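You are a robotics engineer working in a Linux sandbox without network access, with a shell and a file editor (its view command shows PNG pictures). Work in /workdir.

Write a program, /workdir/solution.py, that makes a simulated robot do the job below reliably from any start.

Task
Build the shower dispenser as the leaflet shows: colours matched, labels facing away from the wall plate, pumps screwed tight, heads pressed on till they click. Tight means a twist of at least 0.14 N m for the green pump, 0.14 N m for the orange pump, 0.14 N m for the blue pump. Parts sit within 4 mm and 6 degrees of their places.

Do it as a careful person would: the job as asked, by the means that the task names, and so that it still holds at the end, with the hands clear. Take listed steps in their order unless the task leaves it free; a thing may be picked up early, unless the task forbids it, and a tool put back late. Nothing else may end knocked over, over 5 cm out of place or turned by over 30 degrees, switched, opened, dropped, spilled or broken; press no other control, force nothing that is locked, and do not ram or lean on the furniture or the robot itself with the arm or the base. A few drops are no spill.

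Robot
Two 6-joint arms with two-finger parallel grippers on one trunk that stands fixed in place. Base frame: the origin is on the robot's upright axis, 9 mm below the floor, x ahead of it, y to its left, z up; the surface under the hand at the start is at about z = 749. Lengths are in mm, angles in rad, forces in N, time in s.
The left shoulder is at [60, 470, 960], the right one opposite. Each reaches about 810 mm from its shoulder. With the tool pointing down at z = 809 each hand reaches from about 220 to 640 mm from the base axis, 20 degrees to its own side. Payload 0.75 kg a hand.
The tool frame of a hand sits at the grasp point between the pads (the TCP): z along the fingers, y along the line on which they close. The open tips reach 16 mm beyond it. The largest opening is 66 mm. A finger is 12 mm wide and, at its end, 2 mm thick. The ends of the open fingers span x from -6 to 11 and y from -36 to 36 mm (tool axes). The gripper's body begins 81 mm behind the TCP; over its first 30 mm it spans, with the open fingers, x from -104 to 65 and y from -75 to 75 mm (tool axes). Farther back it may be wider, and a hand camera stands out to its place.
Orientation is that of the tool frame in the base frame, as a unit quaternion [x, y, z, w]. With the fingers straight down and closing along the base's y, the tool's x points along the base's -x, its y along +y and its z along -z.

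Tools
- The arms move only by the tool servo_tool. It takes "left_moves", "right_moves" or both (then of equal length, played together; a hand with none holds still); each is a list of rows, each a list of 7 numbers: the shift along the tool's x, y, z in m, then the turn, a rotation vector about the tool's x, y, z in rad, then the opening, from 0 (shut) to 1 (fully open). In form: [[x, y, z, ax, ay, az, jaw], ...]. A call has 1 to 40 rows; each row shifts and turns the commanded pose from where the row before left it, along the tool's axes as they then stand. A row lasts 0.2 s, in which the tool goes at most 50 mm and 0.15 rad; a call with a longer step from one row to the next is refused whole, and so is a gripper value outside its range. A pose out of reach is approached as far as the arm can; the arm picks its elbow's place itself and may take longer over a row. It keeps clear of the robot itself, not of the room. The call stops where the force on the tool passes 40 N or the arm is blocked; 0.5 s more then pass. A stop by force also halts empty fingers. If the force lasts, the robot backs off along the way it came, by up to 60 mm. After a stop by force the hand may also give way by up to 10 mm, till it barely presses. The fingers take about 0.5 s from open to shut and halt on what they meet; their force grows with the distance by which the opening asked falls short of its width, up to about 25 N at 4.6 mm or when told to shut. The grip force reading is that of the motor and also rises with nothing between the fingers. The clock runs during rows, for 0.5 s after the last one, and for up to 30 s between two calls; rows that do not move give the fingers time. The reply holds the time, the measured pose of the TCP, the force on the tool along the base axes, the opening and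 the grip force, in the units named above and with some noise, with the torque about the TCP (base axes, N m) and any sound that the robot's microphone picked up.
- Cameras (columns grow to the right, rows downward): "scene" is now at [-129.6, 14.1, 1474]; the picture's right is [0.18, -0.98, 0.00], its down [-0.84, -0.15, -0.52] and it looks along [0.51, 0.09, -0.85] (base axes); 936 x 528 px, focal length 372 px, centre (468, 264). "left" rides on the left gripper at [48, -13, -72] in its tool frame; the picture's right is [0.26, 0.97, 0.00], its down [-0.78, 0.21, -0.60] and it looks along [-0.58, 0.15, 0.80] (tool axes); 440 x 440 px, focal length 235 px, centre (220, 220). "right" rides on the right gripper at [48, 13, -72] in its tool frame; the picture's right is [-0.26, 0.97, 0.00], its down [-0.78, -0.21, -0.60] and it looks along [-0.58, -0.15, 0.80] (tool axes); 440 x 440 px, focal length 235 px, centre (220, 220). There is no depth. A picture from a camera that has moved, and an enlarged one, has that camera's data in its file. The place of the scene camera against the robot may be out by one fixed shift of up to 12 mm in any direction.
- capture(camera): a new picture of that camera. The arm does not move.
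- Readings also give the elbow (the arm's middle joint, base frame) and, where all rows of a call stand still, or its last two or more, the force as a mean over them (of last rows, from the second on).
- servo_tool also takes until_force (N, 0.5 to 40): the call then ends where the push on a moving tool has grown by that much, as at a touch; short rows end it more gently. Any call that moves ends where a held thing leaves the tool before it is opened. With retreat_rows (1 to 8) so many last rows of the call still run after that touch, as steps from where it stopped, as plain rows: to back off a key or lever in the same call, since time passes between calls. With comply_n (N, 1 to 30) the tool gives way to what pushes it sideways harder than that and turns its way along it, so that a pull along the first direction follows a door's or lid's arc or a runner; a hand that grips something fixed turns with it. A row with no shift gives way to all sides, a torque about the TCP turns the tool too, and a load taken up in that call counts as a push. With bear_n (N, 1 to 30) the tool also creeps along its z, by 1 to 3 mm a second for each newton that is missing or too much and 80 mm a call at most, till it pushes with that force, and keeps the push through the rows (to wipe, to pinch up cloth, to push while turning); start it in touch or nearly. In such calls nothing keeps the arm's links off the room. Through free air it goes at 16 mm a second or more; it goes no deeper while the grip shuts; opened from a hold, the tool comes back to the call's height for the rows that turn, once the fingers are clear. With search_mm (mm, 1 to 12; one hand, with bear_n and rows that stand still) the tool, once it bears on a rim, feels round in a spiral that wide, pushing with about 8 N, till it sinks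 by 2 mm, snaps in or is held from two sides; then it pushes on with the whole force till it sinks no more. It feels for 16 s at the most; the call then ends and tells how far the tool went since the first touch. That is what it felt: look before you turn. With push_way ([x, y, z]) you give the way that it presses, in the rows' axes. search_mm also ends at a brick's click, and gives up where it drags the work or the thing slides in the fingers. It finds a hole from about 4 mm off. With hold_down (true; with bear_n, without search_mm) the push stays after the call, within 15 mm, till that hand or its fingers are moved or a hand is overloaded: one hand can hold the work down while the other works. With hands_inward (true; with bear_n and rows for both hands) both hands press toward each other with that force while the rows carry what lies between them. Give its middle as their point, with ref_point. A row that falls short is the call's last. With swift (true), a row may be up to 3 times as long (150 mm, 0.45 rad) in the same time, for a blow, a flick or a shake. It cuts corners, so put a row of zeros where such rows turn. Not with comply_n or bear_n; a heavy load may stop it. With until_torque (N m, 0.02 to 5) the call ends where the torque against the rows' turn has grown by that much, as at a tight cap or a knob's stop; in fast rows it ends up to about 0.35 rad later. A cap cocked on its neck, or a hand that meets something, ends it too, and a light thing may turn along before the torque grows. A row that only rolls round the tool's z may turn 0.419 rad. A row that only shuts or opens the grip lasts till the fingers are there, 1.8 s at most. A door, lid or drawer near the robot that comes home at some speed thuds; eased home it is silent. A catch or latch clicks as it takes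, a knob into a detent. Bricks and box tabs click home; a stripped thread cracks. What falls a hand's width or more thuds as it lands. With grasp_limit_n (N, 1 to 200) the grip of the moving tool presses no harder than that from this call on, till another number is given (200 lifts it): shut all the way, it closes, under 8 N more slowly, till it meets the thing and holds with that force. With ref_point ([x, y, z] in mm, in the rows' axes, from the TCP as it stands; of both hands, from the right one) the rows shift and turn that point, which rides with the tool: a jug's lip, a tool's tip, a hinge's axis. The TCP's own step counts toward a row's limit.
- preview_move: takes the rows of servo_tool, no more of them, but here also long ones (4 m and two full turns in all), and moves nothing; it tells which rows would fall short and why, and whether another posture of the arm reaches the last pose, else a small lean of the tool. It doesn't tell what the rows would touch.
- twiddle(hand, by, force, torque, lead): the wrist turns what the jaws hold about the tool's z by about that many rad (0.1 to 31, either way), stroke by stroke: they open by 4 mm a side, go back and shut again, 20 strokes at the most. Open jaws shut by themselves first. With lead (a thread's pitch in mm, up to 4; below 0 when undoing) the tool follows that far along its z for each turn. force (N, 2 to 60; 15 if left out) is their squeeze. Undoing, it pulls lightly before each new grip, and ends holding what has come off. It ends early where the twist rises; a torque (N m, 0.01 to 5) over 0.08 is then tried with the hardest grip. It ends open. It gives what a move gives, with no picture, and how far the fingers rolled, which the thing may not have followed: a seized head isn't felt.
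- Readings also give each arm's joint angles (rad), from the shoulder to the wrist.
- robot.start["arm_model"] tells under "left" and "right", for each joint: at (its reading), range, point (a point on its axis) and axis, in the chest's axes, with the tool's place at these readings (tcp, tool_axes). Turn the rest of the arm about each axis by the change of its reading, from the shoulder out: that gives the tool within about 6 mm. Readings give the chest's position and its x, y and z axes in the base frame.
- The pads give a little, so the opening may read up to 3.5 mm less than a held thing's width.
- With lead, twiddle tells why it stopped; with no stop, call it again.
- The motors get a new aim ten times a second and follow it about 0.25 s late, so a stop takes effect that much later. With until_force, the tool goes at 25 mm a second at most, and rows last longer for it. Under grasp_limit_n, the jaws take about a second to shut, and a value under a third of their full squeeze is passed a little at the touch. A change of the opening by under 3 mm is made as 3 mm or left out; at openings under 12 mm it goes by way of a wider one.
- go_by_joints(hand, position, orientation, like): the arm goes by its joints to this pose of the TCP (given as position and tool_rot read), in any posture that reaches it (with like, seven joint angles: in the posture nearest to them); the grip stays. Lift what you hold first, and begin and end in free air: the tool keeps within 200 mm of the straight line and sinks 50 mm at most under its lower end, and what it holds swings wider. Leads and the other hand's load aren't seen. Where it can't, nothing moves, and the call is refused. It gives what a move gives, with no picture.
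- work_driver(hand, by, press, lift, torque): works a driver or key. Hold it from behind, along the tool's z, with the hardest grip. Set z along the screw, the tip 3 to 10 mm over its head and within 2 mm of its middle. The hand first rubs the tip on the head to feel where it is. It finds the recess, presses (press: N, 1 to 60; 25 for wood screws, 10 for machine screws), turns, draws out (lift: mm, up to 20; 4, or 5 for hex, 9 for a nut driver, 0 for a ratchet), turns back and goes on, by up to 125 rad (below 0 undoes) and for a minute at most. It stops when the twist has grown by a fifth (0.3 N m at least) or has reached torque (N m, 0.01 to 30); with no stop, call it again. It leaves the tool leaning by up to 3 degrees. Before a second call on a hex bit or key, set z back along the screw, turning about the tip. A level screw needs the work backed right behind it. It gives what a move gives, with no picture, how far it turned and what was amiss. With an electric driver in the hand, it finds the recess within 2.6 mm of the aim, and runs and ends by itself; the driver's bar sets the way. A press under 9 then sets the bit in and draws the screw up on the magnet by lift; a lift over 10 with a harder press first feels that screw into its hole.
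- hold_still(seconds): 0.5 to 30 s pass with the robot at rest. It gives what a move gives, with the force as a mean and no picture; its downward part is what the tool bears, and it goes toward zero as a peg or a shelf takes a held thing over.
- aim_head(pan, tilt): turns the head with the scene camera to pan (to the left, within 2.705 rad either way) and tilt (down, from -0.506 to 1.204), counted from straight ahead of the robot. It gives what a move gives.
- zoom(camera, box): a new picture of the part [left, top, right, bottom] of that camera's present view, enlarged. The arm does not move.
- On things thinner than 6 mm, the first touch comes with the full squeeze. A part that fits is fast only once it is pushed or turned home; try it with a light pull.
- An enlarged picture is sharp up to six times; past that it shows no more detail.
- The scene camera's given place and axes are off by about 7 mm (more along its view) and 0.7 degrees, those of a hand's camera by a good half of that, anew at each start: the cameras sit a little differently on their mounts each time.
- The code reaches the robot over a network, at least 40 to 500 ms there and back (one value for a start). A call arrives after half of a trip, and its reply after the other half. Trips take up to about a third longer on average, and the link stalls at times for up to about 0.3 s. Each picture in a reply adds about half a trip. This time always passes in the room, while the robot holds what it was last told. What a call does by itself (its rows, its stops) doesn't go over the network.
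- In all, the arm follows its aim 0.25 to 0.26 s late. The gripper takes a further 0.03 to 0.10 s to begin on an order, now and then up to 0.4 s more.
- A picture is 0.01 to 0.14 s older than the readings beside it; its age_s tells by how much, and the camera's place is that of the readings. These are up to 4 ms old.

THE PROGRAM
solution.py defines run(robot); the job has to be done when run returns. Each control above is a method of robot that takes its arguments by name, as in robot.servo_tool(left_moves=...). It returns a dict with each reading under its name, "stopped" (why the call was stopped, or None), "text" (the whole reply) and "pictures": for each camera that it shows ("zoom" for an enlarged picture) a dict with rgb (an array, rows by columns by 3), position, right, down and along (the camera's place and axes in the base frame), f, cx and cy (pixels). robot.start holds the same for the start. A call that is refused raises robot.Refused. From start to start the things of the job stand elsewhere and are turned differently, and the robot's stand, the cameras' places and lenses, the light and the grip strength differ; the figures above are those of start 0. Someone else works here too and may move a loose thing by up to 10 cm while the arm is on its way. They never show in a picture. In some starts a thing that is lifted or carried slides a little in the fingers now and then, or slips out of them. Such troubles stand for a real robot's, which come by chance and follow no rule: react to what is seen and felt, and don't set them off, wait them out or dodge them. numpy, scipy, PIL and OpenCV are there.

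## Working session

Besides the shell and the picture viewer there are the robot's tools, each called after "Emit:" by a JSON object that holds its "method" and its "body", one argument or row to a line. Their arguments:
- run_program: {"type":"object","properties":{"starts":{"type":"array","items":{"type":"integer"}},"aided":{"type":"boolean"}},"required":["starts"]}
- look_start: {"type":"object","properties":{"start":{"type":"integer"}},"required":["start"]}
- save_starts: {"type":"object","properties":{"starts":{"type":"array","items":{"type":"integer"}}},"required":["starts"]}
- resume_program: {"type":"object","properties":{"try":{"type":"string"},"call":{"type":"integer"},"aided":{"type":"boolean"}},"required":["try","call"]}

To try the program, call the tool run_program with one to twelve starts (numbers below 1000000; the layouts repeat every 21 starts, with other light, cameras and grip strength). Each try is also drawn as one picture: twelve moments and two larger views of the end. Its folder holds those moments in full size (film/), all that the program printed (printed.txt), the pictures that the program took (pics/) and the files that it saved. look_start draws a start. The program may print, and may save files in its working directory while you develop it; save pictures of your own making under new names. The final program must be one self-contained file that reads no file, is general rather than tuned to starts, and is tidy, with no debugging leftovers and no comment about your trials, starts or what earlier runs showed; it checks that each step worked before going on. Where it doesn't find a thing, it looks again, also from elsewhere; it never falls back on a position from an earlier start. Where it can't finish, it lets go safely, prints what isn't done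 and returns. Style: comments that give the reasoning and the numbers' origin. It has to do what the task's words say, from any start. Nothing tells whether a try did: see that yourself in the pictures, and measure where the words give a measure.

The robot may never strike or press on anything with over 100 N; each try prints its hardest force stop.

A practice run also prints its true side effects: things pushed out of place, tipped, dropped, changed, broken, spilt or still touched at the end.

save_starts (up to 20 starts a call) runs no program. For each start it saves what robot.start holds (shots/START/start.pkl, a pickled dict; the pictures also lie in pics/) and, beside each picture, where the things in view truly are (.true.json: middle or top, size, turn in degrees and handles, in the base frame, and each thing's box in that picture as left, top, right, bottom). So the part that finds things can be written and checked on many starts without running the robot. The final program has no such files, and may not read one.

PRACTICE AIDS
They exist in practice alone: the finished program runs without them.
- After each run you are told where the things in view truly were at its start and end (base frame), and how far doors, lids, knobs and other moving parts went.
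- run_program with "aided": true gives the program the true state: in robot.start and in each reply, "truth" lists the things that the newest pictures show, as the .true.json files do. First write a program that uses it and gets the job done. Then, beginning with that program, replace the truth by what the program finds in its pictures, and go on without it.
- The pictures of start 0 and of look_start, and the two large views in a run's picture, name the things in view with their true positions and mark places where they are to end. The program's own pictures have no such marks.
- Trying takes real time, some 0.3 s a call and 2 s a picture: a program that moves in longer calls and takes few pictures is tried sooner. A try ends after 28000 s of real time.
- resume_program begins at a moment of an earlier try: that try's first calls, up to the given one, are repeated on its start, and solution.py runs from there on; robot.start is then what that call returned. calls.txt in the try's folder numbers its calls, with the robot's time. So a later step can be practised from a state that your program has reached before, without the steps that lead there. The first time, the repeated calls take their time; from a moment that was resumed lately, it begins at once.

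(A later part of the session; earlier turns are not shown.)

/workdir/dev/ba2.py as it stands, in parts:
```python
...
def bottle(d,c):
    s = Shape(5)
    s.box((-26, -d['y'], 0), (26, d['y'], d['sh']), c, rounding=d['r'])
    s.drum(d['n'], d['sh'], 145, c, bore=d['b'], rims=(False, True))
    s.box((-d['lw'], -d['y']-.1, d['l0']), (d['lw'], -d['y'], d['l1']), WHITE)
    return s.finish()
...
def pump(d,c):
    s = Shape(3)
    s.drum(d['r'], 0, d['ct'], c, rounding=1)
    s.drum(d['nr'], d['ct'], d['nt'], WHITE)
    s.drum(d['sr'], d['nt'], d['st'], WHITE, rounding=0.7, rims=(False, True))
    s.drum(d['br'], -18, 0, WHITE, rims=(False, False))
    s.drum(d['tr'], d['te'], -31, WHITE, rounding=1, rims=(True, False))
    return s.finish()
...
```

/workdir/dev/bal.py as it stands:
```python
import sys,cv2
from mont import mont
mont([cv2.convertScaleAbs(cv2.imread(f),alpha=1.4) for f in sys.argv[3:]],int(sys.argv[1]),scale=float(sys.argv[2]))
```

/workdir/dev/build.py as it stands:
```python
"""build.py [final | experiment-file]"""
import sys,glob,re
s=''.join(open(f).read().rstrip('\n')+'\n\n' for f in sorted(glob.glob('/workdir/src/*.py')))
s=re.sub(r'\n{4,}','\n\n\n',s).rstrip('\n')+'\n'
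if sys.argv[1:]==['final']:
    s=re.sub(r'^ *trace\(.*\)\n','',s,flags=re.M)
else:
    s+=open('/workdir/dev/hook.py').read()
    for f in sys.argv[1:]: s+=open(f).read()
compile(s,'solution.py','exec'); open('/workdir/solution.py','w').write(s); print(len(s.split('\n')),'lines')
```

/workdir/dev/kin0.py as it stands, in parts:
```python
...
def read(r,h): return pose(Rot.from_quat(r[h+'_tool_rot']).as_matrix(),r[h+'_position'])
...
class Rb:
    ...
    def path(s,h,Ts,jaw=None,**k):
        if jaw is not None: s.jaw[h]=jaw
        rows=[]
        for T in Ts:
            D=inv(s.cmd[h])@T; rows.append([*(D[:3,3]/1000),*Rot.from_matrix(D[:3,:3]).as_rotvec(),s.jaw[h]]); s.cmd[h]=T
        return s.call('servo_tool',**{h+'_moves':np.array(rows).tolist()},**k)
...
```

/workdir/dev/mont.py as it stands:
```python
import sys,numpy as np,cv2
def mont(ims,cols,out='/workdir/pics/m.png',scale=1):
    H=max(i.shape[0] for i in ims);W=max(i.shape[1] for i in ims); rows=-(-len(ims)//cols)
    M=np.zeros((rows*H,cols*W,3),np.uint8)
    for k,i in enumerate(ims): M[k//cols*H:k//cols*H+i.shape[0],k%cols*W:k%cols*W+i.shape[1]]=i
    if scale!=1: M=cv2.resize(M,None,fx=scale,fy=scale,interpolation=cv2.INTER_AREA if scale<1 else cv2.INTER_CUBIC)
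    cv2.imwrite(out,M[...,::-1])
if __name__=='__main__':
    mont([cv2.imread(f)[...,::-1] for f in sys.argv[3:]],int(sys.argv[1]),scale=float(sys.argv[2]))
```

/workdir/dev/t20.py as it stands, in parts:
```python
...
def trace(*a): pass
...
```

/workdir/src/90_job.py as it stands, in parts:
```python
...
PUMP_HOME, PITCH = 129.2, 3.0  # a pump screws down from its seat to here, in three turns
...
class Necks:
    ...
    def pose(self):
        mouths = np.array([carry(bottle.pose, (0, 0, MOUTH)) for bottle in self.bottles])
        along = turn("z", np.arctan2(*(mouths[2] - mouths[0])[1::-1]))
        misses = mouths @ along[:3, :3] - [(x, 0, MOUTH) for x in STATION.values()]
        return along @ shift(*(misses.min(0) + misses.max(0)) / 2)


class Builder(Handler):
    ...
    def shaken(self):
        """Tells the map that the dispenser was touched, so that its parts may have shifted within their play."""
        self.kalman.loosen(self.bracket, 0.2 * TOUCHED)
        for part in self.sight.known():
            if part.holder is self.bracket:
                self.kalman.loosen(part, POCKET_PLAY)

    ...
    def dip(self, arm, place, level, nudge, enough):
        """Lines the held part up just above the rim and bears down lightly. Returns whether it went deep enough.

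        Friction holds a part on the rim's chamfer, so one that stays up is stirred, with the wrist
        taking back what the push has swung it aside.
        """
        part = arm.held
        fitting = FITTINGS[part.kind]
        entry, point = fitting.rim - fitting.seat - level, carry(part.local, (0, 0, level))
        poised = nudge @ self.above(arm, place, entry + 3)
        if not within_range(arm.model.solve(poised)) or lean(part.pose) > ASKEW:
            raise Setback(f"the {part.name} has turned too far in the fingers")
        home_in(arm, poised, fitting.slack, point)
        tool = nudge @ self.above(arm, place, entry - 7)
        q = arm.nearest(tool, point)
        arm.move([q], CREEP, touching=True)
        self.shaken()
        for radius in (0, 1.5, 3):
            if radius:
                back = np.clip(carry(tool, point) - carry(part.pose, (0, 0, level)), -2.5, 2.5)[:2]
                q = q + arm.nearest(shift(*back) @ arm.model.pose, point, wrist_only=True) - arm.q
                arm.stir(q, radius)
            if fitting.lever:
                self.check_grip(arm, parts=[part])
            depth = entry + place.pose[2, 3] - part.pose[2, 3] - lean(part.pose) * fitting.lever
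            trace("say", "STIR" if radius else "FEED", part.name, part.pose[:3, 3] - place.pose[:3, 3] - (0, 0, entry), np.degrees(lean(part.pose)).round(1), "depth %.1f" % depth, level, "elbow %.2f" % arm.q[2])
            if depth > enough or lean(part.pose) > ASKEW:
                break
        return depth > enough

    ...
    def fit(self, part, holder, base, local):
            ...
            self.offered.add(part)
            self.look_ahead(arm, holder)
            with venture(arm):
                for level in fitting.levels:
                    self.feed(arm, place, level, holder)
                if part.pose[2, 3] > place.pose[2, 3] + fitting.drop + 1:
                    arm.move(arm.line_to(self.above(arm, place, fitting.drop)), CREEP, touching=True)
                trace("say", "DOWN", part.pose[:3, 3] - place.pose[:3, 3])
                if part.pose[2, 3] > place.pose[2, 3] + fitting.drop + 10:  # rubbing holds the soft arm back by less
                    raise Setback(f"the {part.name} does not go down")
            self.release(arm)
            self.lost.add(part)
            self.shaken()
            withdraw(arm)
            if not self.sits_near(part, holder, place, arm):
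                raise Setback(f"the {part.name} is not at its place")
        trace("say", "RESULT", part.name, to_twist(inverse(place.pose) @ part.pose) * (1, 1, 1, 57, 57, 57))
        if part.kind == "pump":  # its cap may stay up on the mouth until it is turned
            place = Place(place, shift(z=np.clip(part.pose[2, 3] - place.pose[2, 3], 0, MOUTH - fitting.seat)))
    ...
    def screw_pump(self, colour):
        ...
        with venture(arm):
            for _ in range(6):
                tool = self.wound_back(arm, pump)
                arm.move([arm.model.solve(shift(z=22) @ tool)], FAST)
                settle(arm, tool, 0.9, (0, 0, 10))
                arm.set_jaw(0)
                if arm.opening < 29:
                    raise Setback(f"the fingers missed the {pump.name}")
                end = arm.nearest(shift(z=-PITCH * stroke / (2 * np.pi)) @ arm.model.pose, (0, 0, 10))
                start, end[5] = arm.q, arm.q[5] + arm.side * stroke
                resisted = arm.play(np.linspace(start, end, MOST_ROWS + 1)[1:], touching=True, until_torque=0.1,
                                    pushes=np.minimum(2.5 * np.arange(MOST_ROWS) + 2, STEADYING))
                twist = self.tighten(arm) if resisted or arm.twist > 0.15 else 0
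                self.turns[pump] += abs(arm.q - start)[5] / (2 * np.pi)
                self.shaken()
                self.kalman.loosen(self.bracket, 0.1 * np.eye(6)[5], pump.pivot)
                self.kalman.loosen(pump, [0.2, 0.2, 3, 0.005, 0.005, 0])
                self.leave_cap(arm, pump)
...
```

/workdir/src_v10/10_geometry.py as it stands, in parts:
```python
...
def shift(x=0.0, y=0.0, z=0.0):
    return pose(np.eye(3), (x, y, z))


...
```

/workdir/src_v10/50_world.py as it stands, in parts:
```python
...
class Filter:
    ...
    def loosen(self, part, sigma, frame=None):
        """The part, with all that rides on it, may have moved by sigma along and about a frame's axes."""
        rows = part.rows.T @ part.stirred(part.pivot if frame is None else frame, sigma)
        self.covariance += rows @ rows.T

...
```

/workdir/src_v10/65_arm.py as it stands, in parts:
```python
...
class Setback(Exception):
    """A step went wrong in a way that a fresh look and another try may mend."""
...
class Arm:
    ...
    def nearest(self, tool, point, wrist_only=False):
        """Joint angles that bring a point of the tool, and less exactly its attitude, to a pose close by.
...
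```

```bash
cd /workdir && grep -E "RESULT .* pump|SCREW" runs/083_start161/trace.txt | cut -c1-120; awk '$1>=556 && $1<=559 || $1>=589 && $1<=606' runs/083_start161/trace.txt | cut -c1-190; R=runs/083_start161/bal; python3 dev/bal.py 4 0.75 $R/559.png $R/567.png $R/578.png runs/083_start166/bal/510.png
```

```text
436   804   RESULT green pump [-0.1  0.7  5.4 -1.5  2.1 -0. ]
469   862   RESULT orange pump [ 1.2 -1.3  4.4  2.7  1.3  0. ]
499   909   RESULT blue pump [-0.8  1.2  3.6 -3.3 -1.1  0. ]
511   936   SCREW green pump [ -1.6   0.2 136.4] None 0.00
525   974   SCREW green pump [ -1.7   0.2 133.3] None 0.00
536  1007   SCREW green pump [ -1.6   0.2 130.3] None 0.00
556  1045   SCREW green pump [ -1.7   0.2 129.3] stopped in row 18 (r 0.27
578  1089   SCREW orange pump [ -1.4  -0.  144.5] None 0.00
607  1159   SCREW orange pump [ -1.7  -0.1 133.9] None 0.00
618  1191   SCREW orange pump [ -1.6  -0.  131.3] None 0.00
641  1231   SCREW orange pump [ -1.5   0.  129.7] stopped in row 16 (r 0.27
654  1260   SCREW blue pump [  2.1  -0.6 137.5] None 0.00
665  1292   SCREW blue pump [  2.1  -0.6 134.8] None 0.00
676  1324   SCREW blue pump [  2.1  -0.6 131.9] None 0.00
704  1368   SCREW blue pump [  2.2  -0.5 130.9] stopped in row 13 (r 0.27
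556  1045   look r gpu:0.74 pl:0.78 gpu:0.75 gpu:0.75
556  1045   SCREW green pump [ -1.7   0.2 129.3] stopped in row 18 (r 0.27
557  1048     mv r   [ 469. -523.  998.] miss [-0.3  0.5  0.4] [ 1  1 -3  0  7 -7] F [ 2  0 -6] op 47.5
557  1048 STAGE screw the green pump tight cpu 117 mem ['299', '276']
558  1053     mv r   [ 464. -452.  954.] miss [-1.3 -0.4 -1.1] [ 2  1  2 -5  3  5] F [1 0 4] op 47.5
559  1053   look r br:0.54 pl:0.75 gpu:0.67 bpu:0.73 gco:0.51 oco:0.72 bco:0.67 ghe:0.84 opu:0.77 opu:0.77
589  1119     mv r   [ 301. -643. 1056.] miss [ 1.  -1.1 -3.9] [  7  13   0 -12  -1   7] F [ 8 -6  4] op 25.7
595  1119   look s obo:0.19!17 obo:0.13 bbo:0.51!32 bbo:0.09 br:0.67 pl:0.52 gpu:0.10 gpu:0.76 opu:0.70!17 bpu:0.77!31 bpu:0.76 gco:0.79 oco:0.79 bco:0.74!20 ghe:0.85 ohe:0.86 bhe:0.86 LOST 
596  1132     mv r   [ 467. -454.  946.] miss [1.9 0.2 0.3] [-1  3 -6  3 -1  4] F [-10   0  -1] op 47.5
597  1132   look r br:0.50 pl:0.75 gpu:0.62 bpu:0.43!23 bpu:0.72 gco:0.60!25 gco:0.53 oco:0.53!23 oco:0.46 bco:0.34!23 bco:0.73 ghe:0.85 opu:0.78 opu:0.76
598  1134     mv r   [ 464. -452.  919.] miss [ 0.2 -1.5  0.7] [-2  1 -5 -3  6  0] F [1 0 5] op 47.5
599  1136     mv r   [ 463. -450.  904.] miss [-0.2  1.  -0.5] [ 1  1  1  4  0 -8] F [1 1 4] op 47.5
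600  1137     mv r   [ 463. -451.  897.] miss [-0.7 -0.7 -0.2] [ 0  0  1 -3  2  2] F [1 0 5] op 47.5
602  1154     mv r T [ 463. -451.  893.] miss [-0.   0.2 -1. ] [  0  -2   6   0 -10 -10] F [ 1  0 11] op 32.9
603  1155     mv r T [ 464. -451.  893.] miss [ 0.8  0.1 -0.1] [ 0  0  0  0 -3  5] F [0 0 9] op 32.9
605  1157   LEAVE 0
606  1159     mv r   [ 463. -450.  916.] miss [-0.6  0.4 -1.1] [ 1 -2  8  0 -9  3] F [ 2  0 -7] op 47.8
```

View /workdir/pics/m.png

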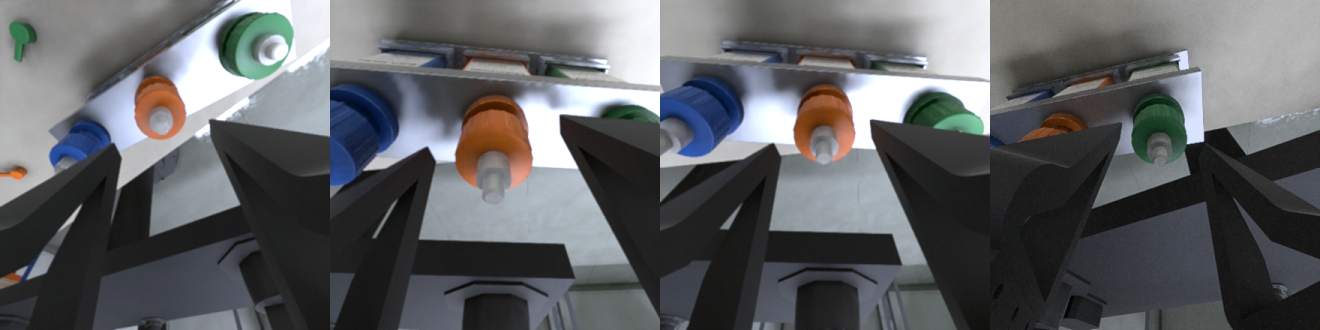

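```bash
cd /workdir && python3 - <<'E'
import sys; sys.path.insert(0,'dev'); from sub import sub
sub('src/90_job.py','''                if part.pose[2, 3] > place.pose[2, 3] + fitting.drop + 10:  # rubbing holds the soft arm back by less
                    raise Setback(f"the {part.name} does not go down")
''','''                # The rims are 25 mm up. A part that jams lower down is let go, since pulling would lift the bottle.
                if part.pose[2, 3] > place.pose[2, 3] + 22:
                    raise Setback(f"the {part.name} is still on the rim")
''')
sub('src/90_job.py','''                end = arm.nearest(shift(z=-PITCH * stroke / (2 * np.pi)) @ arm.model.pose, (0, 0, 10))
''','''                tool = arm.model.pose
                end = arm.nearest(shift(z=-PITCH * stroke / (2 * np.pi)) @ tool, (0, 0, 10))
''')
sub('src/90_job.py','''                self.shaken()
                self.kalman.loosen(self.bracket, 0.1 * np.eye(6)[5], pump.pivot)
''','''                pump.local = shift(z=arm.model.pose[2, 3] - tool[2, 3]) @ pump.local
                self.shaken()
                self.kalman.loosen(self.bracket, 0.1 * np.eye(6)[5], pump.pivot)
''')
E
grep -n "^LIP\|LIP *[,=].*=\|PLATE_UNDERSIDE *[,=]" src/2*.py; grep -n "def pose" -A6 src/50_world.py | head -40; python3 - <<'E'
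import glob,re
n=0
for f in sorted(glob.glob('/workdir/runs/0[678]*/trace.txt')):
    if int(f.split('/')[-2][:3])<61: continue
    L=open(f).read().split('\n'); c=0
    for i,l in enumerate(L):
        if ' bring ' in l: cur=l.split('bring ')[1].split(' [')[0]
        if 'look s' in l and 'in hand' in L[i-1]:
            n+=1
            if 'LOST' in l:
                lost=re.findall(r"'(\w+)'",l); w=cur.split(); held=(w[0][0] if len(w)>2 else '')+w[-2][:2]
                holder={'bo':'br','pl':'br','co':held[0]+'bo','pu':held[0]+'bo','he':held[0]+'pu'}[held[-2:]]
                if holder in lost and c<2: c+=1; print(f.split('/')[-2],cur,l[:3],lost,re.findall(holder+r':\S+',L[i-1]),re.findall(r"LOST.*?\]",L[i-1]),'SETBACK' in L[i+1])
print(n)
E
```

```text
11:FLOOR, RIM, LIP, WALL_TOP = 4.0, 32.1, 34.3, 70.0  # heights in the bracket; the lip flares out from the rim
13:PLATE_UNDERSIDE, PLATE_TOP = 12.0, 16.0
95:    def pose(self):
96-        return self.holder.pose @ self.local if self.holder else self.local
97-
98-
99-class ArmModel:
100-    """Where an arm's tool truly is, given the joint angles that are read.
101-
--
140:    def pose(self):
141-        return self.locate()[0]
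142-
143-    def solve(self, tools):
144-        """The angles to be read with the tool truly at these poses; for an array, the give is taken as it is now."""
145-        q = joints_for(self.side, inverse(self._base()) @ tools @ inverse(from_twist(self.errors[self.PLAY])))
146-        return q - self._bend(q - self._bend(q) if q.ndim == 1 else self.q)
065_start89 orange head GOAL 664 ['opu', 'ohe'] ['opu:0.74', 'opu:0.74'] [] False
071_start103 green collar GOAL 307 ['obo', 'pl', 'gbo', 'gco'] ['gbo:0.40', 'gbo:0.30'] ["LOST ['pl']"] False
071_start99 green head GOAL 720 ['gpu'] ['gpu:0.80', 'gpu:0.80'] [] False
071_start99 green head GOAL 724 ['gpu'] ['gpu:0.82'] [] False
073_start103 green collar GOAL 299 ['pl', 'gbo', 'gco'] ['gbo:0.78', 'gbo:0.78'] [] False
073_start107 green pump GOAL 423 ['gbo'] [] [] False
073_start108 green head GOAL 743 ['gpu'] ['gpu:0.80', 'gpu:0.80'] [] False
073_start110 green head GOAL 668 ['gco', 'gpu'] ['gpu:0.83'] [] False
075_start119 blue head GOAL 923 ['bpu', 'bhe'] ['bpu:0.85'] [] False
075_start120 orange collar GOAL 337 ['bbo', 'obo', 'oco'] ['obo:0.72', 'obo:0.72'] [] False
075_start121 green pump GOAL 501 ['obo', 'bbo', 'pl', 'gco', 'oco', 'bco', 'gbo'] ['gbo:0.43', 'gbo:0.44'] [] False
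075_start121 green pump GOAL 504 ['obo', 'bbo', 'gco', 'oco', 'bco', 'gbo'] ['gbo:0.49'] [] False
076_start130 orange pump GOAL 522 ['br', 'pl', 'gpu', 'gco', 'oco', 'obo'] ['obo:0.50', 'obo:0.37'] [] False
080_start137 orange bottle GOAL 137 ['gbo', 'br'] ['br:0.67', 'br:0.67'] [] False
080_start137 blue head GOAL 740 ['bpu', 'bhe'] ['bpu:0.79', 'bpu:0.79'] [] False
080_start143 green bottle GOAL 120 ['br'] ['br:0.65', 'br:0.69'] [] False
080_start144 orange pump GOAL 359 ['bbo', 'br', 'pl', 'oco', 'bco', 'obo'] ['obo:0.49'] [] False
080_start147 green pump GOAL 359 ['bbo', 'br', 'pl', 'gco', 'bco', 'gbo'] ['gbo:0.46'] [] False
081_start151 green head GOAL 623 ['gpu', 'ghe'] ['gpu:0.77', 'gpu:0.79'] [] False
081_start153 green pump GOAL 419 ['br', 'pl', 'gco', 'gbo'] ['gbo:0.44', 'gbo:0.51'] [] False
081_start153 green pump GOAL 422 ['obo', 'bbo', 'gco', 'oco', 'bco', 'gbo'] ['gbo:0.49', 'gbo:0.28'] [] False
081_start157 green pump GOAL 378 ['bbo', 'br', 'pl', 'gco', 'oco', 'bco', 'gbo'] ['gbo:0.04!19', 'gbo:0.04'] ["LOST ['obo', 'gbo']"] True
083_start159 orange bottle GOAL 152 ['gbo', 'br'] ['br:0.73', 'br:0.74'] [] False
083_start162 green collar GOAL 378 ['pl', 'gbo', 'gco'] [] ["LOST ['pl']"] False
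083_start162 green collar GOAL 382 ['obo', 'bbo', 'pl', 'gbo', 'gco'] ['gbo:0.01!28', 'gbo:0.12!14'] ["LOST ['obo', 'br', 'pl', 'gbo']"] False
083_start168 green pump GOAL 365 ['gbo'] ['gbo:0.30', 'gbo:0.29'] [] False
2804
```

```bash
cd /workdir && python3 dev/build.py && python3 -m py_compile solution.py && wc -l solution.py src/*.py && ls runs | tail -3 && df -h . | tail -1
```

```text
2866 lines
  2865 solution.py
    21 src/00_head.py
    96 src/10_geometry.py
   242 src/20_shapes.py
   295 src/30_vision.py
    61 src/40_kinematics.py
   155 src/50_world.py
    74 src/55_parts.py
   331 src/60_sight.py
   174 src/65_arm.py
   101 src/70_room.py
   235 src/75_grasps.py
   165 src/78_scout.py
   266 src/80_handler.py
   545 src/90_job.py
  5626 total
083_start165
083_start166
083_start168
/dev/vda        252G   30G   52G  37% /
```

```bash
cd /workdir && cat src/90_job.py
```

```text
# ---------------------------------------------------------------------------------------------
# The job
# ---------------------------------------------------------------------------------------------

# How each kind of part goes on, in heights above a bottle's bottom, as measured on built-up parts.
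#   seat:   where it comes to rest by its own weight
#   rim:    the edge that it has to get past
#   levels: those of its own sections that can catch on that edge, in the order in which they meet it
#   slack:  how far off the middle it may be there
#   lever:  how far from its middle it can hang on that edge
#   drop:   how far above its seat it is let go, so that the fingertips touch nothing
Fitting = collections.namedtuple("Fitting", "seat rim levels slack lever drop")
PUMP_HOME, PITCH = 129.2, 3.0  # a pump screws down from its seat to here, in three turns
FITTINGS = {"bottle": Fitting(0, LIP - FLOOR, [LIP - WALL_TOP, 0], 1.2, 12, 0),  # it passes the wall plate first
            "plate": Fitting(102.5, MOUTH, [PLATE_UNDERSIDE], 0.7, 75, 0.5),
            "collar": Fitting(119.5, MOUTH, [0], 0.7, 12, 4.5),
            "pump": Fitting(138, MOUTH, [TUBE_END, -21], 1, 12, 4),
            "head": Fitting(PUMP_HOME + STEM_TOP - 4, PUMP_HOME + STEM_TOP, [0], 0.7, 0, 0)}
POCKET_PLAY = np.array([0.4, 0.4, 0.05, 0.005, 0.005, 0.015])
SEATED = np.array([0.7, 0.7, 0.4, 0.008, 0.008, FREE])  # the play of a part that is seen to sit
ASKEW = np.radians(20)  # a held part that leans this far has been levered round, and no stirring gets it in
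CAP_GRIP = 20.5  # height of the TCP above a cap's lower rim, at which the tips stay clear of the collar
# The twist to screw to (N m): the task's 0.14, the wrist's friction of 0.03, and twice the reading's noise.
TIGHT = 0.25
STEADYING = 7.0  # the push (N) that keeps the dispenser from turning along; by its weight it barely holds 0.14 N m
SPOUT_SLACK = np.radians(2.5)  # under half of the task's 6 degrees
FINISHED_SHAPE = block_shape((-118, -34, 0), (118, 32, 165), TABLE)


class Necks:
    """The frame, level with the bottles' bottoms, that best fits their three mouths as they lean in the pockets."""

    def __init__(self, bottles):
        self.bottles = bottles

    @property
    def pose(self):
        mouths = np.array([carry(bottle.pose, (0, 0, MOUTH)) for bottle in self.bottles])
        along = turn("z", np.arctan2(*(mouths[2] - mouths[0])[1::-1]))
        misses = mouths @ along[:3, :3] - [(x, 0, MOUTH) for x in STATION.values()]
        return along @ shift(*(misses.min(0) + misses.max(0)) / 2)


class Builder(Handler):
    """The steps of the leaflet. Each can be begun anew after a setback."""

    def __init__(self, robot):
        super().__init__(robot)
        self.offered, self.seated = set(), set()  # the parts that have been above their places, and that sit in them
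        self.turns = collections.Counter()  # how far each pump has been screwed
        self.flaws = []  # what is amiss and cannot be mended
        self.site = self.destinations[self.bracket] = Place(self.table, np.eye(4))
        for (kind, material), part in self.parts.items():
            if fitting := FITTINGS.get(kind):
                seat = shift(STATION.get(material, 0), POCKET_Y, FLOOR + fitting.seat)
                self.destinations[part] = Place(self.site, seat, fitting.rim - fitting.seat - fitting.levels[0] + 5)

    def steps(self):
        def each(task, action):
            return [(task.format(name), functools.partial(action, colour)) for colour, name in COLOURS.items()]

        return [("find the parts", self.take_stock), ("get at the parts", self.free_parts),
                ("stand the bracket within reach", self.place_bracket),
                *each("put the {} bottle in", self.fit_bottle), ("put the neck plate on", self.fit_plate),
                *each("put the {} collar on", self.fit_collar), *each("put the {} pump in", self.fit_pump),
                *each("screw the {} pump tight", self.screw_pump), *each("press the {} head on", self.fit_head)]

    def persist(self, task, action):
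        """Tries a step until it works. After each setback it empties the hands and looks everything
        over, since the map may be out of date. Returns whether it worked."""
        troubles = Setback, self.sight.robot.Refused, ValueError  # the last comes of a picture with nothing in it
        for _ in range(9):
            try:
                action()
                trace("stage", self, task)
                return True
            except troubles as trouble:
                print(f"Trying to {task}: {trouble}")
                trace("setback", self, trouble)
            for arm in 2 * self.arms:
                with contextlib.suppress(*troubles):
                    if arm.held:
                        self.free_hand(arm)
            with contextlib.suppress(*troubles):
                self.survey()
        return False

    def take_stock(self):
        self.survey()
        for arm in self.arms[::-1]:
            self.calibrate(arm)
        for part in self.parts.values():
            # What stays hidden now is looked for again when its turn comes, with fewer things on the table.
            with contextlib.suppress(Setback):
                if not part.known:
                    self.search(part)
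                if part.kind == "bottle":
                    self.check_label(part)

    def can_take(self, part, items):
        return Planner(self.room, part, None, grasps_for(part)).least_cost(Place(part, np.eye(4)), items) < 6

    def hemmed_in(self):
        """The small parts that are hard to take, even when all that can be taken is out of the way."""
        left = [part for part in self.sight.loose() if part.kind in ("collar", "pump", "head")]
        while True:
            gone = set(self.sight.loose()) - set(left)
            free = [part for part in left if self.can_take(part, self.room.items(part, *gone))]
            if not free:
                return left
            left = [part for part in left if part not in free]

    def free_parts(self):
        """Pushes hemmed-in parts into the open while the bottles are still loose to do it with."""
        for part in self.hemmed_in():
            self.examine(part)
        for _ in range(6):
            if not any(self.push_free(part) for part in self.hemmed_in()):
                break

    def choose_site(self):
        """Settles where the bracket is to stand. One hand has to point straight down over every pocket,
        to screw and to press; the other should reach there too, and few things should have to make way."""
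        bracket, table = self.bracket, self.table.pose
        poses = level_poses(np.arange(280, 560, 20), np.arange(-440, 441, 20), full_circle(24))
        pockets = carry_each(poses, np.array([(x, 0, 0) for x in STATION.values()]))
        radii = np.array([np.linalg.norm((pockets - arm.model.shoulder[:3, 3])[..., :2], axis=-1) for arm in self.arms])
        keep = (radii.max(2).min(0) < 510) & (radii.min((0, 2)) > 300)
        poses, costs = poses[keep], np.maximum(radii.max((0, 2)) - 700, 0)[keep] / 35
        outline = carry_each(table @ poses, grid(np.linspace(-118, 118, 9), (-32, 0, 32), (10,)))
        fixed = self.room.items(*self.sight.loose())
        keep = (clearance(fixed, outline, 70) > 0) & (self.sight.inside_rim(outline).min(1) > 55)
        poses, costs, outline = poses[keep], costs[keep], outline[keep]
        for part in self.clearable(bracket):
            crowding = 1 / (1 + np.exp(clearance([part.item], outline, 55 if part.kind == "plate" else 40) / 6))
            costs += crowding * (RELAY_COST if self.can_take(part, self.room.items(part)) else 2 * CLEARING_COST)
        planner = Planner(self.room, bracket, self.site, grasps_for(bracket))
        taking = planner.costs(Place(bracket, np.eye(4)), fixed).min(1)
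        putting = np.array([[reach_costs(arm, bracket, table @ poses @ tool, LIFT) for tool in planner.tools] for arm in self.arms])
        costs += np.minimum((taking[..., None] + putting).min((0, 1)), taking.min() + putting.min((0, 1)) + CLEARING_COST)
        # The way there may need a change of hands, for which the table has no room.
        while np.isfinite(costs.min()):
            self.site.local = poses[costs.argmin()]
            trace("say", "SITE", costs.min(), poses[costs.argmin()][:2, 3], np.degrees(heading(poses[costs.argmin()])))
            planner.items = self.room.items(bracket, *filter(self.crowds_site, self.clearable(bracket)))
            with contextlib.suppress(Setback):
                planner.cheapest(taking)
                return
            costs[np.linalg.norm((poses - self.site.local)[:, :2, (0, 3)] * (50, 1), axis=(1, 2)) < 110] = np.inf
        raise Setback("there is no place to take the bracket to")

    def crowds_site(self, part):
        """Whether the part lies where the dispenser will stand, or so close that no hand will get at it."""
        finished = FINISHED_SHAPE, self.site.pose
        if clearance([finished], carry(part.pose, part.shape.skin), 30 if part.kind == "bottle" else 15) < 0:
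            return True
        fixed = self.room.items(self.bracket, *self.sight.loose())
        return part.kind != "bottle" and self.can_take(part, fixed) and not self.can_take(part, [*fixed, finished])

    def place_bracket(self):
        bracket = self.bracket
        bracket.movable, self.room.reserved = True, []
        if bracket in self.lost or not bracket.known:
            self.search(bracket)
        self.choose_site()
        self.room.reserved = [(bracket, (FINISHED_SHAPE, self.site.pose))]
        for part in self.clearable(bracket):
            if self.crowds_site(part):
                self.put_aside(part)
        self.set_down(*self.bring(bracket, self.site))
        bracket.movable = False

    def shaken(self):
        """Tells the map that the dispenser was touched, so that its parts may have shifted within their play."""
        self.kalman.loosen(self.bracket, 0.2 * TOUCHED)
        for part in self.sight.known():
            if part.holder is self.bracket:
                self.kalman.loosen(part, POCKET_PLAY)

    def look_ahead(self, arm, holder):
        """Sees how the load sits in the fingers, and that the dispenser is still under it. The load hides
        much of that from the hand, so the scene camera looks as well."""
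        sight, near = self.sight, self.check_grip(arm, [holder])
        stack = [part for part in near if part.footing is self.bracket]
        picture = sight.picture(sight.scene, carry(self.bracket.pose, FINISHED_SHAPE.corners))
        afar = {part: sight.follow(sight.scene, picture, part, [STILL]) for part in [*stack, arm.held]}
        trace("look", self, None, afar)
        if not any(near[part] or afar[part] for part in stack) and False in (near[holder], *map(afar.get, stack)):
            raise Setback(f"the {holder.name} is not where it was")

    def look_from_beside(self, arm, place, entry, holder):
        """A small part hides the rim below it, which has its own colour, so the hand steps back to see both."""
        rim, hover, part = shift(z=entry) @ place.pose, self.above(arm, place, entry + 20), arm.held

        def drawback(tool):
            eye = inverse(tool @ arm.camera.local)
            rays = unit(carry(eye @ rim, 5 * CUBE))
            hidden = cast_scene([(part.shape, eye @ tool @ part.local)], rays)[0] < FAR
            return hidden.mean() + rays[:, 1].mean() + FAR * ~within_range(arm.model.solve(tool))

        beside = min((shift(40 * np.cos(a), 40 * np.sin(a)) @ hover for a in full_circle(24)), key=drawback)
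        arm.move([limited(arm.model.solve(tool)) for tool in (hover, beside)], 2 * SLOW)
        self.look_ahead(arm, holder)
        self.check_grip(arm, close_on=np.vstack([part.surroundings(4), carry(rim, 20 * CUBE - (0, 0, 20))]))
        arm.move([limited(arm.model.solve(self.above(arm, place, entry + height))) for height in (20, 10)], SLOW)

    def dip(self, arm, place, level, nudge, enough):
        """Lines the held part up just above the rim and bears down lightly. Returns whether it went deep enough.

        Friction holds a part on the rim's chamfer, so one that stays up is stirred, with the wrist
        taking back what the push has swung it aside.
        """
        part = arm.held
        fitting = FITTINGS[part.kind]
        entry, point = fitting.rim - fitting.seat - level, carry(part.local, (0, 0, level))
        poised = nudge @ self.above(arm, place, entry + 3)
        if not within_range(arm.model.solve(poised)) or lean(part.pose) > ASKEW:
            raise Setback(f"the {part.name} has turned too far in the fingers")
        home_in(arm, poised, fitting.slack, point)
        tool = nudge @ self.above(arm, place, entry - 7)
        q = arm.nearest(tool, point)
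        arm.move([q], CREEP, touching=True)
        self.shaken()
        for radius in (0, 1.5, 3):
            if radius:
                back = np.clip(carry(tool, point) - carry(part.pose, (0, 0, level)), -2.5, 2.5)[:2]
                q = q + arm.nearest(shift(*back) @ arm.model.pose, point, wrist_only=True) - arm.q
                arm.stir(q, radius)
            if fitting.lever:
                self.check_grip(arm, parts=[part])
            depth = entry + place.pose[2, 3] - part.pose[2, 3] - lean(part.pose) * fitting.lever
            trace("say", "STIR" if radius else "FEED", part.name, part.pose[:3, 3] - place.pose[:3, 3] - (0, 0, entry), np.degrees(lean(part.pose)).round(1), "depth %.1f" % depth, level, "elbow %.2f" % arm.q[2])
            if depth > enough or lean(part.pose) > ASKEW:
                break
        return depth > enough

    def feed(self, arm, place, level, holder):
        """Lowers the held part until its section at this level is past the rim. The arm lands about as far
        off as the parts have play, so it may have to hop up and dip again."""
        part = arm.held
        entry = FITTINGS[part.kind].rim - FITTINGS[part.kind].seat - level
        for hop in range(7):
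            small = part.kind in ("collar", "head")
            arm.move(arm.line_to(self.above(arm, place, entry + (16 if small else 10))), SLOW)
            if hop and part.kind == "head":
                # A head that is on after all clings to its stem, and has now lifted the pump with it.
                if self.sight.follow(arm.camera, self.sight.picture(arm.camera), holder, [STILL]) is False:
                    return
            if small:
                self.look_from_beside(arm, place, entry, holder)
            else:
                self.look_ahead(arm, holder)
            # An arm that meets the rim slides away from its shoulder, so it aims a little short. Its give there
            # reads as up to 2.5 mm of depth, and a head goes on by only 4 mm. With each miss it gets likelier
            # that the map itself is off, so the aim spirals outwards and less depth will do.
            inward = unit((arm.model.shoulder - place.pose)[:3, 3] * (1, 1, 0))
< truncated lines 258-284 >
...k, around_its_neck, all_along):
            arm = self.view(carry(self.plate.pose @ shift(z=PLATE_TOP), grid(stretch, (-25, 25), (10, 50))), 180, eyes)
            eyes.append(arm.camera.pose[:3, 3])
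            if (self.sight.find(arm.camera, self.look(arm)[0], part, rests)
                    and self.sight.find(arm.camera, self.sight.picture(arm.camera, part.surroundings(25)), part, rests)):
                self.kalman.reset(part, self.plate, inverse(self.plate.pose) @ part.pose, [3, 3, 3, 0.1, 0.1, 0.1])
                if self.inspect(part):
                    return True
        return False

    def sits_near(self, part, holder, place, arm=None):
        """Whether the part is seen at its place, stuck on the way there, or fallen beside it.
        If so, it rides on the dispenser in the map."""
        def seen_at(height, sigma, hand=None):
            self.kalman.reset(part, holder, inverse(holder.pose) @ shift(z=height) @ place.pose, sigma)
            return self.inspect(part, hand)

        last = part.pose
        if (seen_at(0, [1.5, 1.5, 2, 0.03, 0.03, 0.08], arm) or seen_at(min(place.travel, 30) / 2, [4, 4, 10, 0.15, 0.15, 0.2])
                or self.plate in self.seated and part.kind != "pump" and self.lies_on_plate(part)):
            self.lost.discard(part)
            return True
        self.kalman.reset(part, None, last, MOVED)
        self.lost.add(part)
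        return False

    def fit(self, part, holder, base, local):
        """Puts a part on at a pose in the base's frame, and sees that it sits there."""
        fitting, place = FITTINGS[part.kind], Place(base, local, self.destinations[part].travel)
        # A part that left the fingers right above its place may have fallen into it.
        if not (part in self.lost & self.offered and self.sits_near(part, holder, place)):
            arm, place = self.bring(part, place)
            self.offered.add(part)
            self.look_ahead(arm, holder)
            with venture(arm):
                for level in fitting.levels:
                    self.feed(arm, place, level, holder)
                if part.pose[2, 3] > place.pose[2, 3] + fitting.drop + 1:
                    arm.move(arm.line_to(self.above(arm, place, fitting.drop)), CREEP, touching=True)
                trace("say", "DOWN", part.pose[:3, 3] - place.pose[:3, 3])
                # The rims are 25 mm up. A part that jams lower down is let go, since pulling would lift the bottle.
                if part.pose[2, 3] > place.pose[2, 3] + 22:
                    raise Setback(f"the {part.name} is still on the rim")
            self.release(arm)
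            self.lost.add(part)
            self.shaken()
            withdraw(arm)
            if not self.sits_near(part, holder, place, arm):
                raise Setback(f"the {part.name} is not at its place")
        trace("say", "RESULT", part.name, to_twist(inverse(place.pose) @ part.pose) * (1, 1, 1, 57, 57, 57))
        if part.kind == "pump":  # its cap may stay up on the mouth until it is turned
            place = Place(place, shift(z=np.clip(part.pose[2, 3] - place.pose[2, 3], 0, MOUTH - fitting.seat)))
        miss = inverse(place.pose) @ part.pose
        if abs(miss[:3, 3]).max() > 4 or lean(miss) > np.radians(8):
            raise Setback(f"the {part.name} does not sit right")
        self.kalman.pin(part, holder, inverse(holder.pose) @ place.pose, SEATED)
        self.seated.add(part)

    def check_label(self, bottle):
        """Whether a bottle is white in front or plain behind. If two views deny it, it is turned round in the map."""
        # Points just under the surface count as hidden in a glancing view, which could not tell the faces apart.
        spots, eyes, denials = grid(np.linspace(-14, 14, 5), (-21.7, 21.7), np.linspace(72, 98, 4)), [], 0
        while denials < 2 and len(eyes) < 4:
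            arm = self.view(carry(bottle.pose, spots), 180, eyes)
            picture, points = self.look(arm)[0], carry(bottle.pose, spots)
            eyes.append(arm.camera.pose[:3, 3])
            shown = picture.label_at(picture.pixels(carry(inverse(arm.camera.pose), points)))
            fitting = ((shown == bottle.material) == (spots[:, 1] > 0))[(shown != BLACK) & self.sight.unhidden(eyes[-1], points)]
            trace("say", "LABEL", len(fitting), fitting.sum())
            if len(fitting) > 5 and fitting.mean() > 0.5:
                return True
            denials += len(fitting) > 5
        if denials:
            self.kalman.reframe(bottle, turn("z", np.pi))
        return not denials

    def fit_bottle(self, colour):
        bottle = self.parts["bottle", colour]
        if not any(part.holder is self.bracket for part in self.sight.known()):
            self.survey()
            if np.linalg.norm(to_twist(inverse(self.site.pose) @ self.bracket.pose) * np.repeat((1, 75), 3)) > 30:
                self.place_bracket()
        self.fit(bottle, self.bracket, self.bracket, self.destinations[bottle].local)
        if not self.check_label(bottle):
            raise Setback(f"the label of the {bottle.name} faces the wall plate")

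    def fit_plate(self):
        necks = Necks([self.parts["bottle", colour] for colour in COLOURS])
        self.fit(self.plate, self.bracket, necks, shift(z=FITTINGS["plate"].seat))

    def fit_collar(self, colour):
        bottle = self.parts["bottle", colour]
        self.fit(self.parts["collar", colour], bottle, bottle, shift(z=FITTINGS["collar"].seat))

    def fit_pump(self, colour):
        bottle = self.parts["bottle", colour]
        self.fit(self.parts["pump", colour], bottle, bottle, shift(z=FITTINGS["pump"].seat))

    def from_above(self, part, headings):
        """The arm and the attitude, among these headings, that best point straight down over a part."""
        attitudes = np.array([turn("z", a) @ turn("y", np.pi) for a in headings])
        q = np.array([arm.model.solve(shift(*carry(part.pose, (0, 0, 30))) @ attitudes) for arm in self.arms])
        number, choice = np.unravel_index((strain(q) + FAR * ~within_range(q)).argmin(), q.shape[:2])
        return self.arms[number], attitudes[choice]

    def wound_back(self, arm, pump):
        """The tool's pose on the pump's cap, with the wrist rolled anticlockwise nearly to its stop."""
        cap = shift(*carry(pump.pose, (0, 0, CAP_GRIP)))
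        tools = np.array([cap @ turn("z", a) @ turn("y", np.pi) for a in full_circle(72)])
        return tools[abs(arm.model.solve(tools)[:, 5] + arm.side * 2.85).argmin()]

    @staticmethod
    def tighten(arm):
        """Turns on in small steps, bearing down ever harder, but not up to the wrist's own stop, which would
        feel like a tight pump. Returns the twist reached, as a mean of three readings."""
        q, twists = arm.q, [0]
        for step in range(1, 10):
            q = q + arm.side * 0.04 * np.eye(6)[5]
            if np.mean(twists) > TIGHT or abs(q[5]) > JOINT_HIGH[5]:
                break
            twists = []
            for _ in range(3):
                arm.play([q] * 2, touching=True, pushes=STEADYING + step)
                twists.append(arm.twist)
            trace("say", "TWIST", *np.round(twists, 2))
        return np.mean(twists)

    def leave_cap(self, arm, pump):
        """Lets go of a pump and rises off it. The cap can cling to a finger, which would lift the bottles out
        of their pockets, so the jaws first open wide, and do so anew until it is seen to stay behind."""
        arm.play([arm.q], touching=True)
        for again in range(4):
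            if again:
                arm.set_jaw(36)
            arm.set_jaw(FULL_OPENING)
            if self.sight.follow(arm.camera, self.sight.picture(arm.camera), pump, [TOUCHED]):
                break
        trace("say", "LEAVE", again)
        arm.jaw = 48
        arm.move(arm.line_to(shift(z=25) @ arm.model.pose), SLOW)

    def screw_pump(self, colour):
        """Screws a pump down in strokes of nearly a turn, until the twist rises with its cap on the collar."""
        pump, stroke = self.parts["pump", colour], 5.7
        arm = self.from_above(pump, full_circle(4))[0]
        arm.jaw = 48
        self.travel(arm, arm.model.solve(shift(z=50) @ self.wound_back(arm, pump)))
        if self.look(arm, [pump])[1][pump] is False and not self.inspect(pump):
            raise Setback(f"the {pump.name} is not where it was")
        with venture(arm):
            for _ in range(6):
                tool = self.wound_back(arm, pump)
                arm.move([arm.model.solve(shift(z=22) @ tool)], FAST)
                settle(arm, tool, 0.9, (0, 0, 10))
                arm.set_jaw(0)
                if arm.opening < 29:
                    raise Setback(f"the fingers missed the {pump.name}")
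                tool = arm.model.pose
                end = arm.nearest(shift(z=-PITCH * stroke / (2 * np.pi)) @ tool, (0, 0, 10))
                start, end[5] = arm.q, arm.q[5] + arm.side * stroke
                resisted = arm.play(np.linspace(start, end, MOST_ROWS + 1)[1:], touching=True, until_torque=0.1,
                                    pushes=np.minimum(2.5 * np.arange(MOST_ROWS) + 2, STEADYING))
                twist = self.tighten(arm) if resisted or arm.twist > 0.15 else 0
                self.turns[pump] += abs(arm.q - start)[5] / (2 * np.pi)
                pump.local = shift(z=arm.model.pose[2, 3] - tool[2, 3]) @ pump.local
                self.shaken()
                self.kalman.loosen(self.bracket, 0.1 * np.eye(6)[5], pump.pivot)
                self.kalman.loosen(pump, [0.2, 0.2, 3, 0.005, 0.005, 0])
                self.leave_cap(arm, pump)
                verdicts = self.look(arm, [pump], parts=[self.plate, *(self.parts["pump", c] for c in COLOURS)])[1]
                if not any(verdicts[part] for part in verdicts if part is not pump):
                    raise Setback("the dispenser has turned along")
                trace("say", "SCREW", pump.name, pump.local[:3, 3], resisted and resisted[:20], "%.2f" % twist)
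                if twist > TIGHT and self.turns[pump] > 2.9 and pump.local[2, 3] < PUMP_HOME + 2.5:
                    self.kalman.pin(pump, pump.holder, shift(z=PUMP_HOME) @ turn("z", heading(pump.local)), SEATED)
                    return withdraw(arm)
        raise Setback(f"the {pump.name} does not get tight")

    def spout_error(self, head):
        """How far the spout is turned from facing straight away from the wall plate."""
        return heading(inverse(self.bracket.pose) @ head.pose)

    def look_down_on(self, head):
        """Brings a hand, pointing straight down, to above a head, and sees how that is turned."""
        arm, attitude = self.from_above(head, heading(head.pose) + np.pi * np.array([-0.5, 0.5]))
        arm.jaw = 50
        self.travel(arm, arm.model.solve(shift(*carry(head.pose, (0, 0, 60))) @ attitude))
        self.look(arm, [head])
        if not self.look(arm, close_on=head.surroundings(15))[1][head] and not self.inspect(head):
            self.kalman.hand_over(head, None)
            self.lost.add(head)
            self.seated.discard(head)
            raise Setback(f"the {head.name} is not on its pump")
        trace("say", "SPOUT", head.name, "%.1f" % np.degrees(self.spout_error(head)), head.local[:3, 3])
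        return arm, attitude

    def turn_spout(self, arm, attitude, head):
        """Turns a head that sits loosely on its stem; once it has clicked, it is locked to the pump."""
        error, arm.jaw = self.spout_error(head), 36
        with venture(arm):
            settle(arm, shift(*carry(head.pose, (0, 0, TIP_REACH + 4))) @ attitude, 0.8, (0, 0, 10))
            arm.set_jaw(0)
            arm.move([arm.q + arm.side * error * np.eye(6)[5]], CREEP, touching=True)
            arm.set_jaw(36)
        arm.move(arm.line_to(shift(z=40) @ arm.model.pose), SLOW)
        head.local = head.local @ turn("z", -error)
        self.kalman.loosen(head, [0.1, 0.1, 0.5, 0.005, 0.005, 0.08])
        self.shaken()

    def press(self, arm, attitude, head):
        """Presses on a head with the nearly shut fingertips, harder and harder, until its click is heard."""
        tool = shift(*carry(head.pose, (0, 0, HEAD_TOP))) @ attitude @ shift(*-TIPS)
        arm.set_jaw(6)
        with venture(arm):
            settle(arm, shift(z=3) @ tool, 1)
            arm.move([arm.nearest(shift(z=-1) @ tool, TIPS)], CREEP, touching=True)
        tool = shift(*carry(arm.model.pose, TIPS) - carry(tool, TIPS)) @ tool
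        for push in range(4, 38, 3):
            # The wrist takes back what the big joints give sideways, which would tip the dispenser over.
            level = shift(z=arm.model.pose[2, 3] - tool[2, 3]) @ tool
            q = np.r_[arm.model.solve(level)[:3], arm.nearest(level, TIPS, wrist_only=True)[3:]]
            stopped = arm.play([q] * 2, touching=True, pushes=(push - 1.5, push))
            clicked = re.search("heard.*(snap|click)", arm.reply["text"])
            trace("say", "PRESS", push, carry(arm.model.pose, TIPS) - carry(tool, TIPS), arm.reply[arm.name + "_ft_force"])
            # A head clicks after 5 mm; tips that have gone much farther have slid off it.
            if clicked or stopped or np.linalg.norm(carry(arm.model.pose, TIPS) - carry(tool, TIPS)) > 8.5:
                break
        if not stopped:
            arm.play([q] * 3, touching=True, pushes=(0.6 * push, 0.3 * push, 1))
        arm.move(arm.line_to(shift(z=25) @ tool), SLOW)
        self.kalman.loosen(head, [1, 1, 4, 0.06, 0.06, 0.1])
        self.shaken()
        return clicked

    def fit_head(self, colour):
        head, pump = self.parts["head", colour], self.parts["pump", colour]
        if head not in self.seated:
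            facing_out = turn("z", heading(inverse(pump.pose) @ self.bracket.pose))
            self.fit(head, pump, pump, shift(z=FITTINGS["head"].seat - PUMP_HOME) @ facing_out)
        for _ in range(4):
            arm, attitude = self.look_down_on(head)
            if abs(self.spout_error(head)) < SPOUT_SLACK:
                break
            self.turn_spout(arm, attitude, head)
        else:
            raise Setback(f"the spout of the {head.name} does not come round")
        if not self.press(arm, attitude, head):
            raise Setback(f"the {head.name} has not clicked")
        self.look_down_on(head)
        if abs(self.spout_error(head)) > np.radians(6):  # turning it back now would loosen the pump
            self.flaws.append(f"turn the spout of the {head.name} straight")


def run(robot):
    builder = Builder(robot)
    steps = builder.steps()
    while steps and builder.persist(*steps[0]):
        del steps[0]
    for arm in builder.arms:
        builder.persist(f"take the {arm.name} hand away", functools.partial(builder.park, arm))
    undone = builder.flaws + [task for task, _ in steps]
    print("Not done: " + ", ".join(undone) if undone else "The dispenser is built.")
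```

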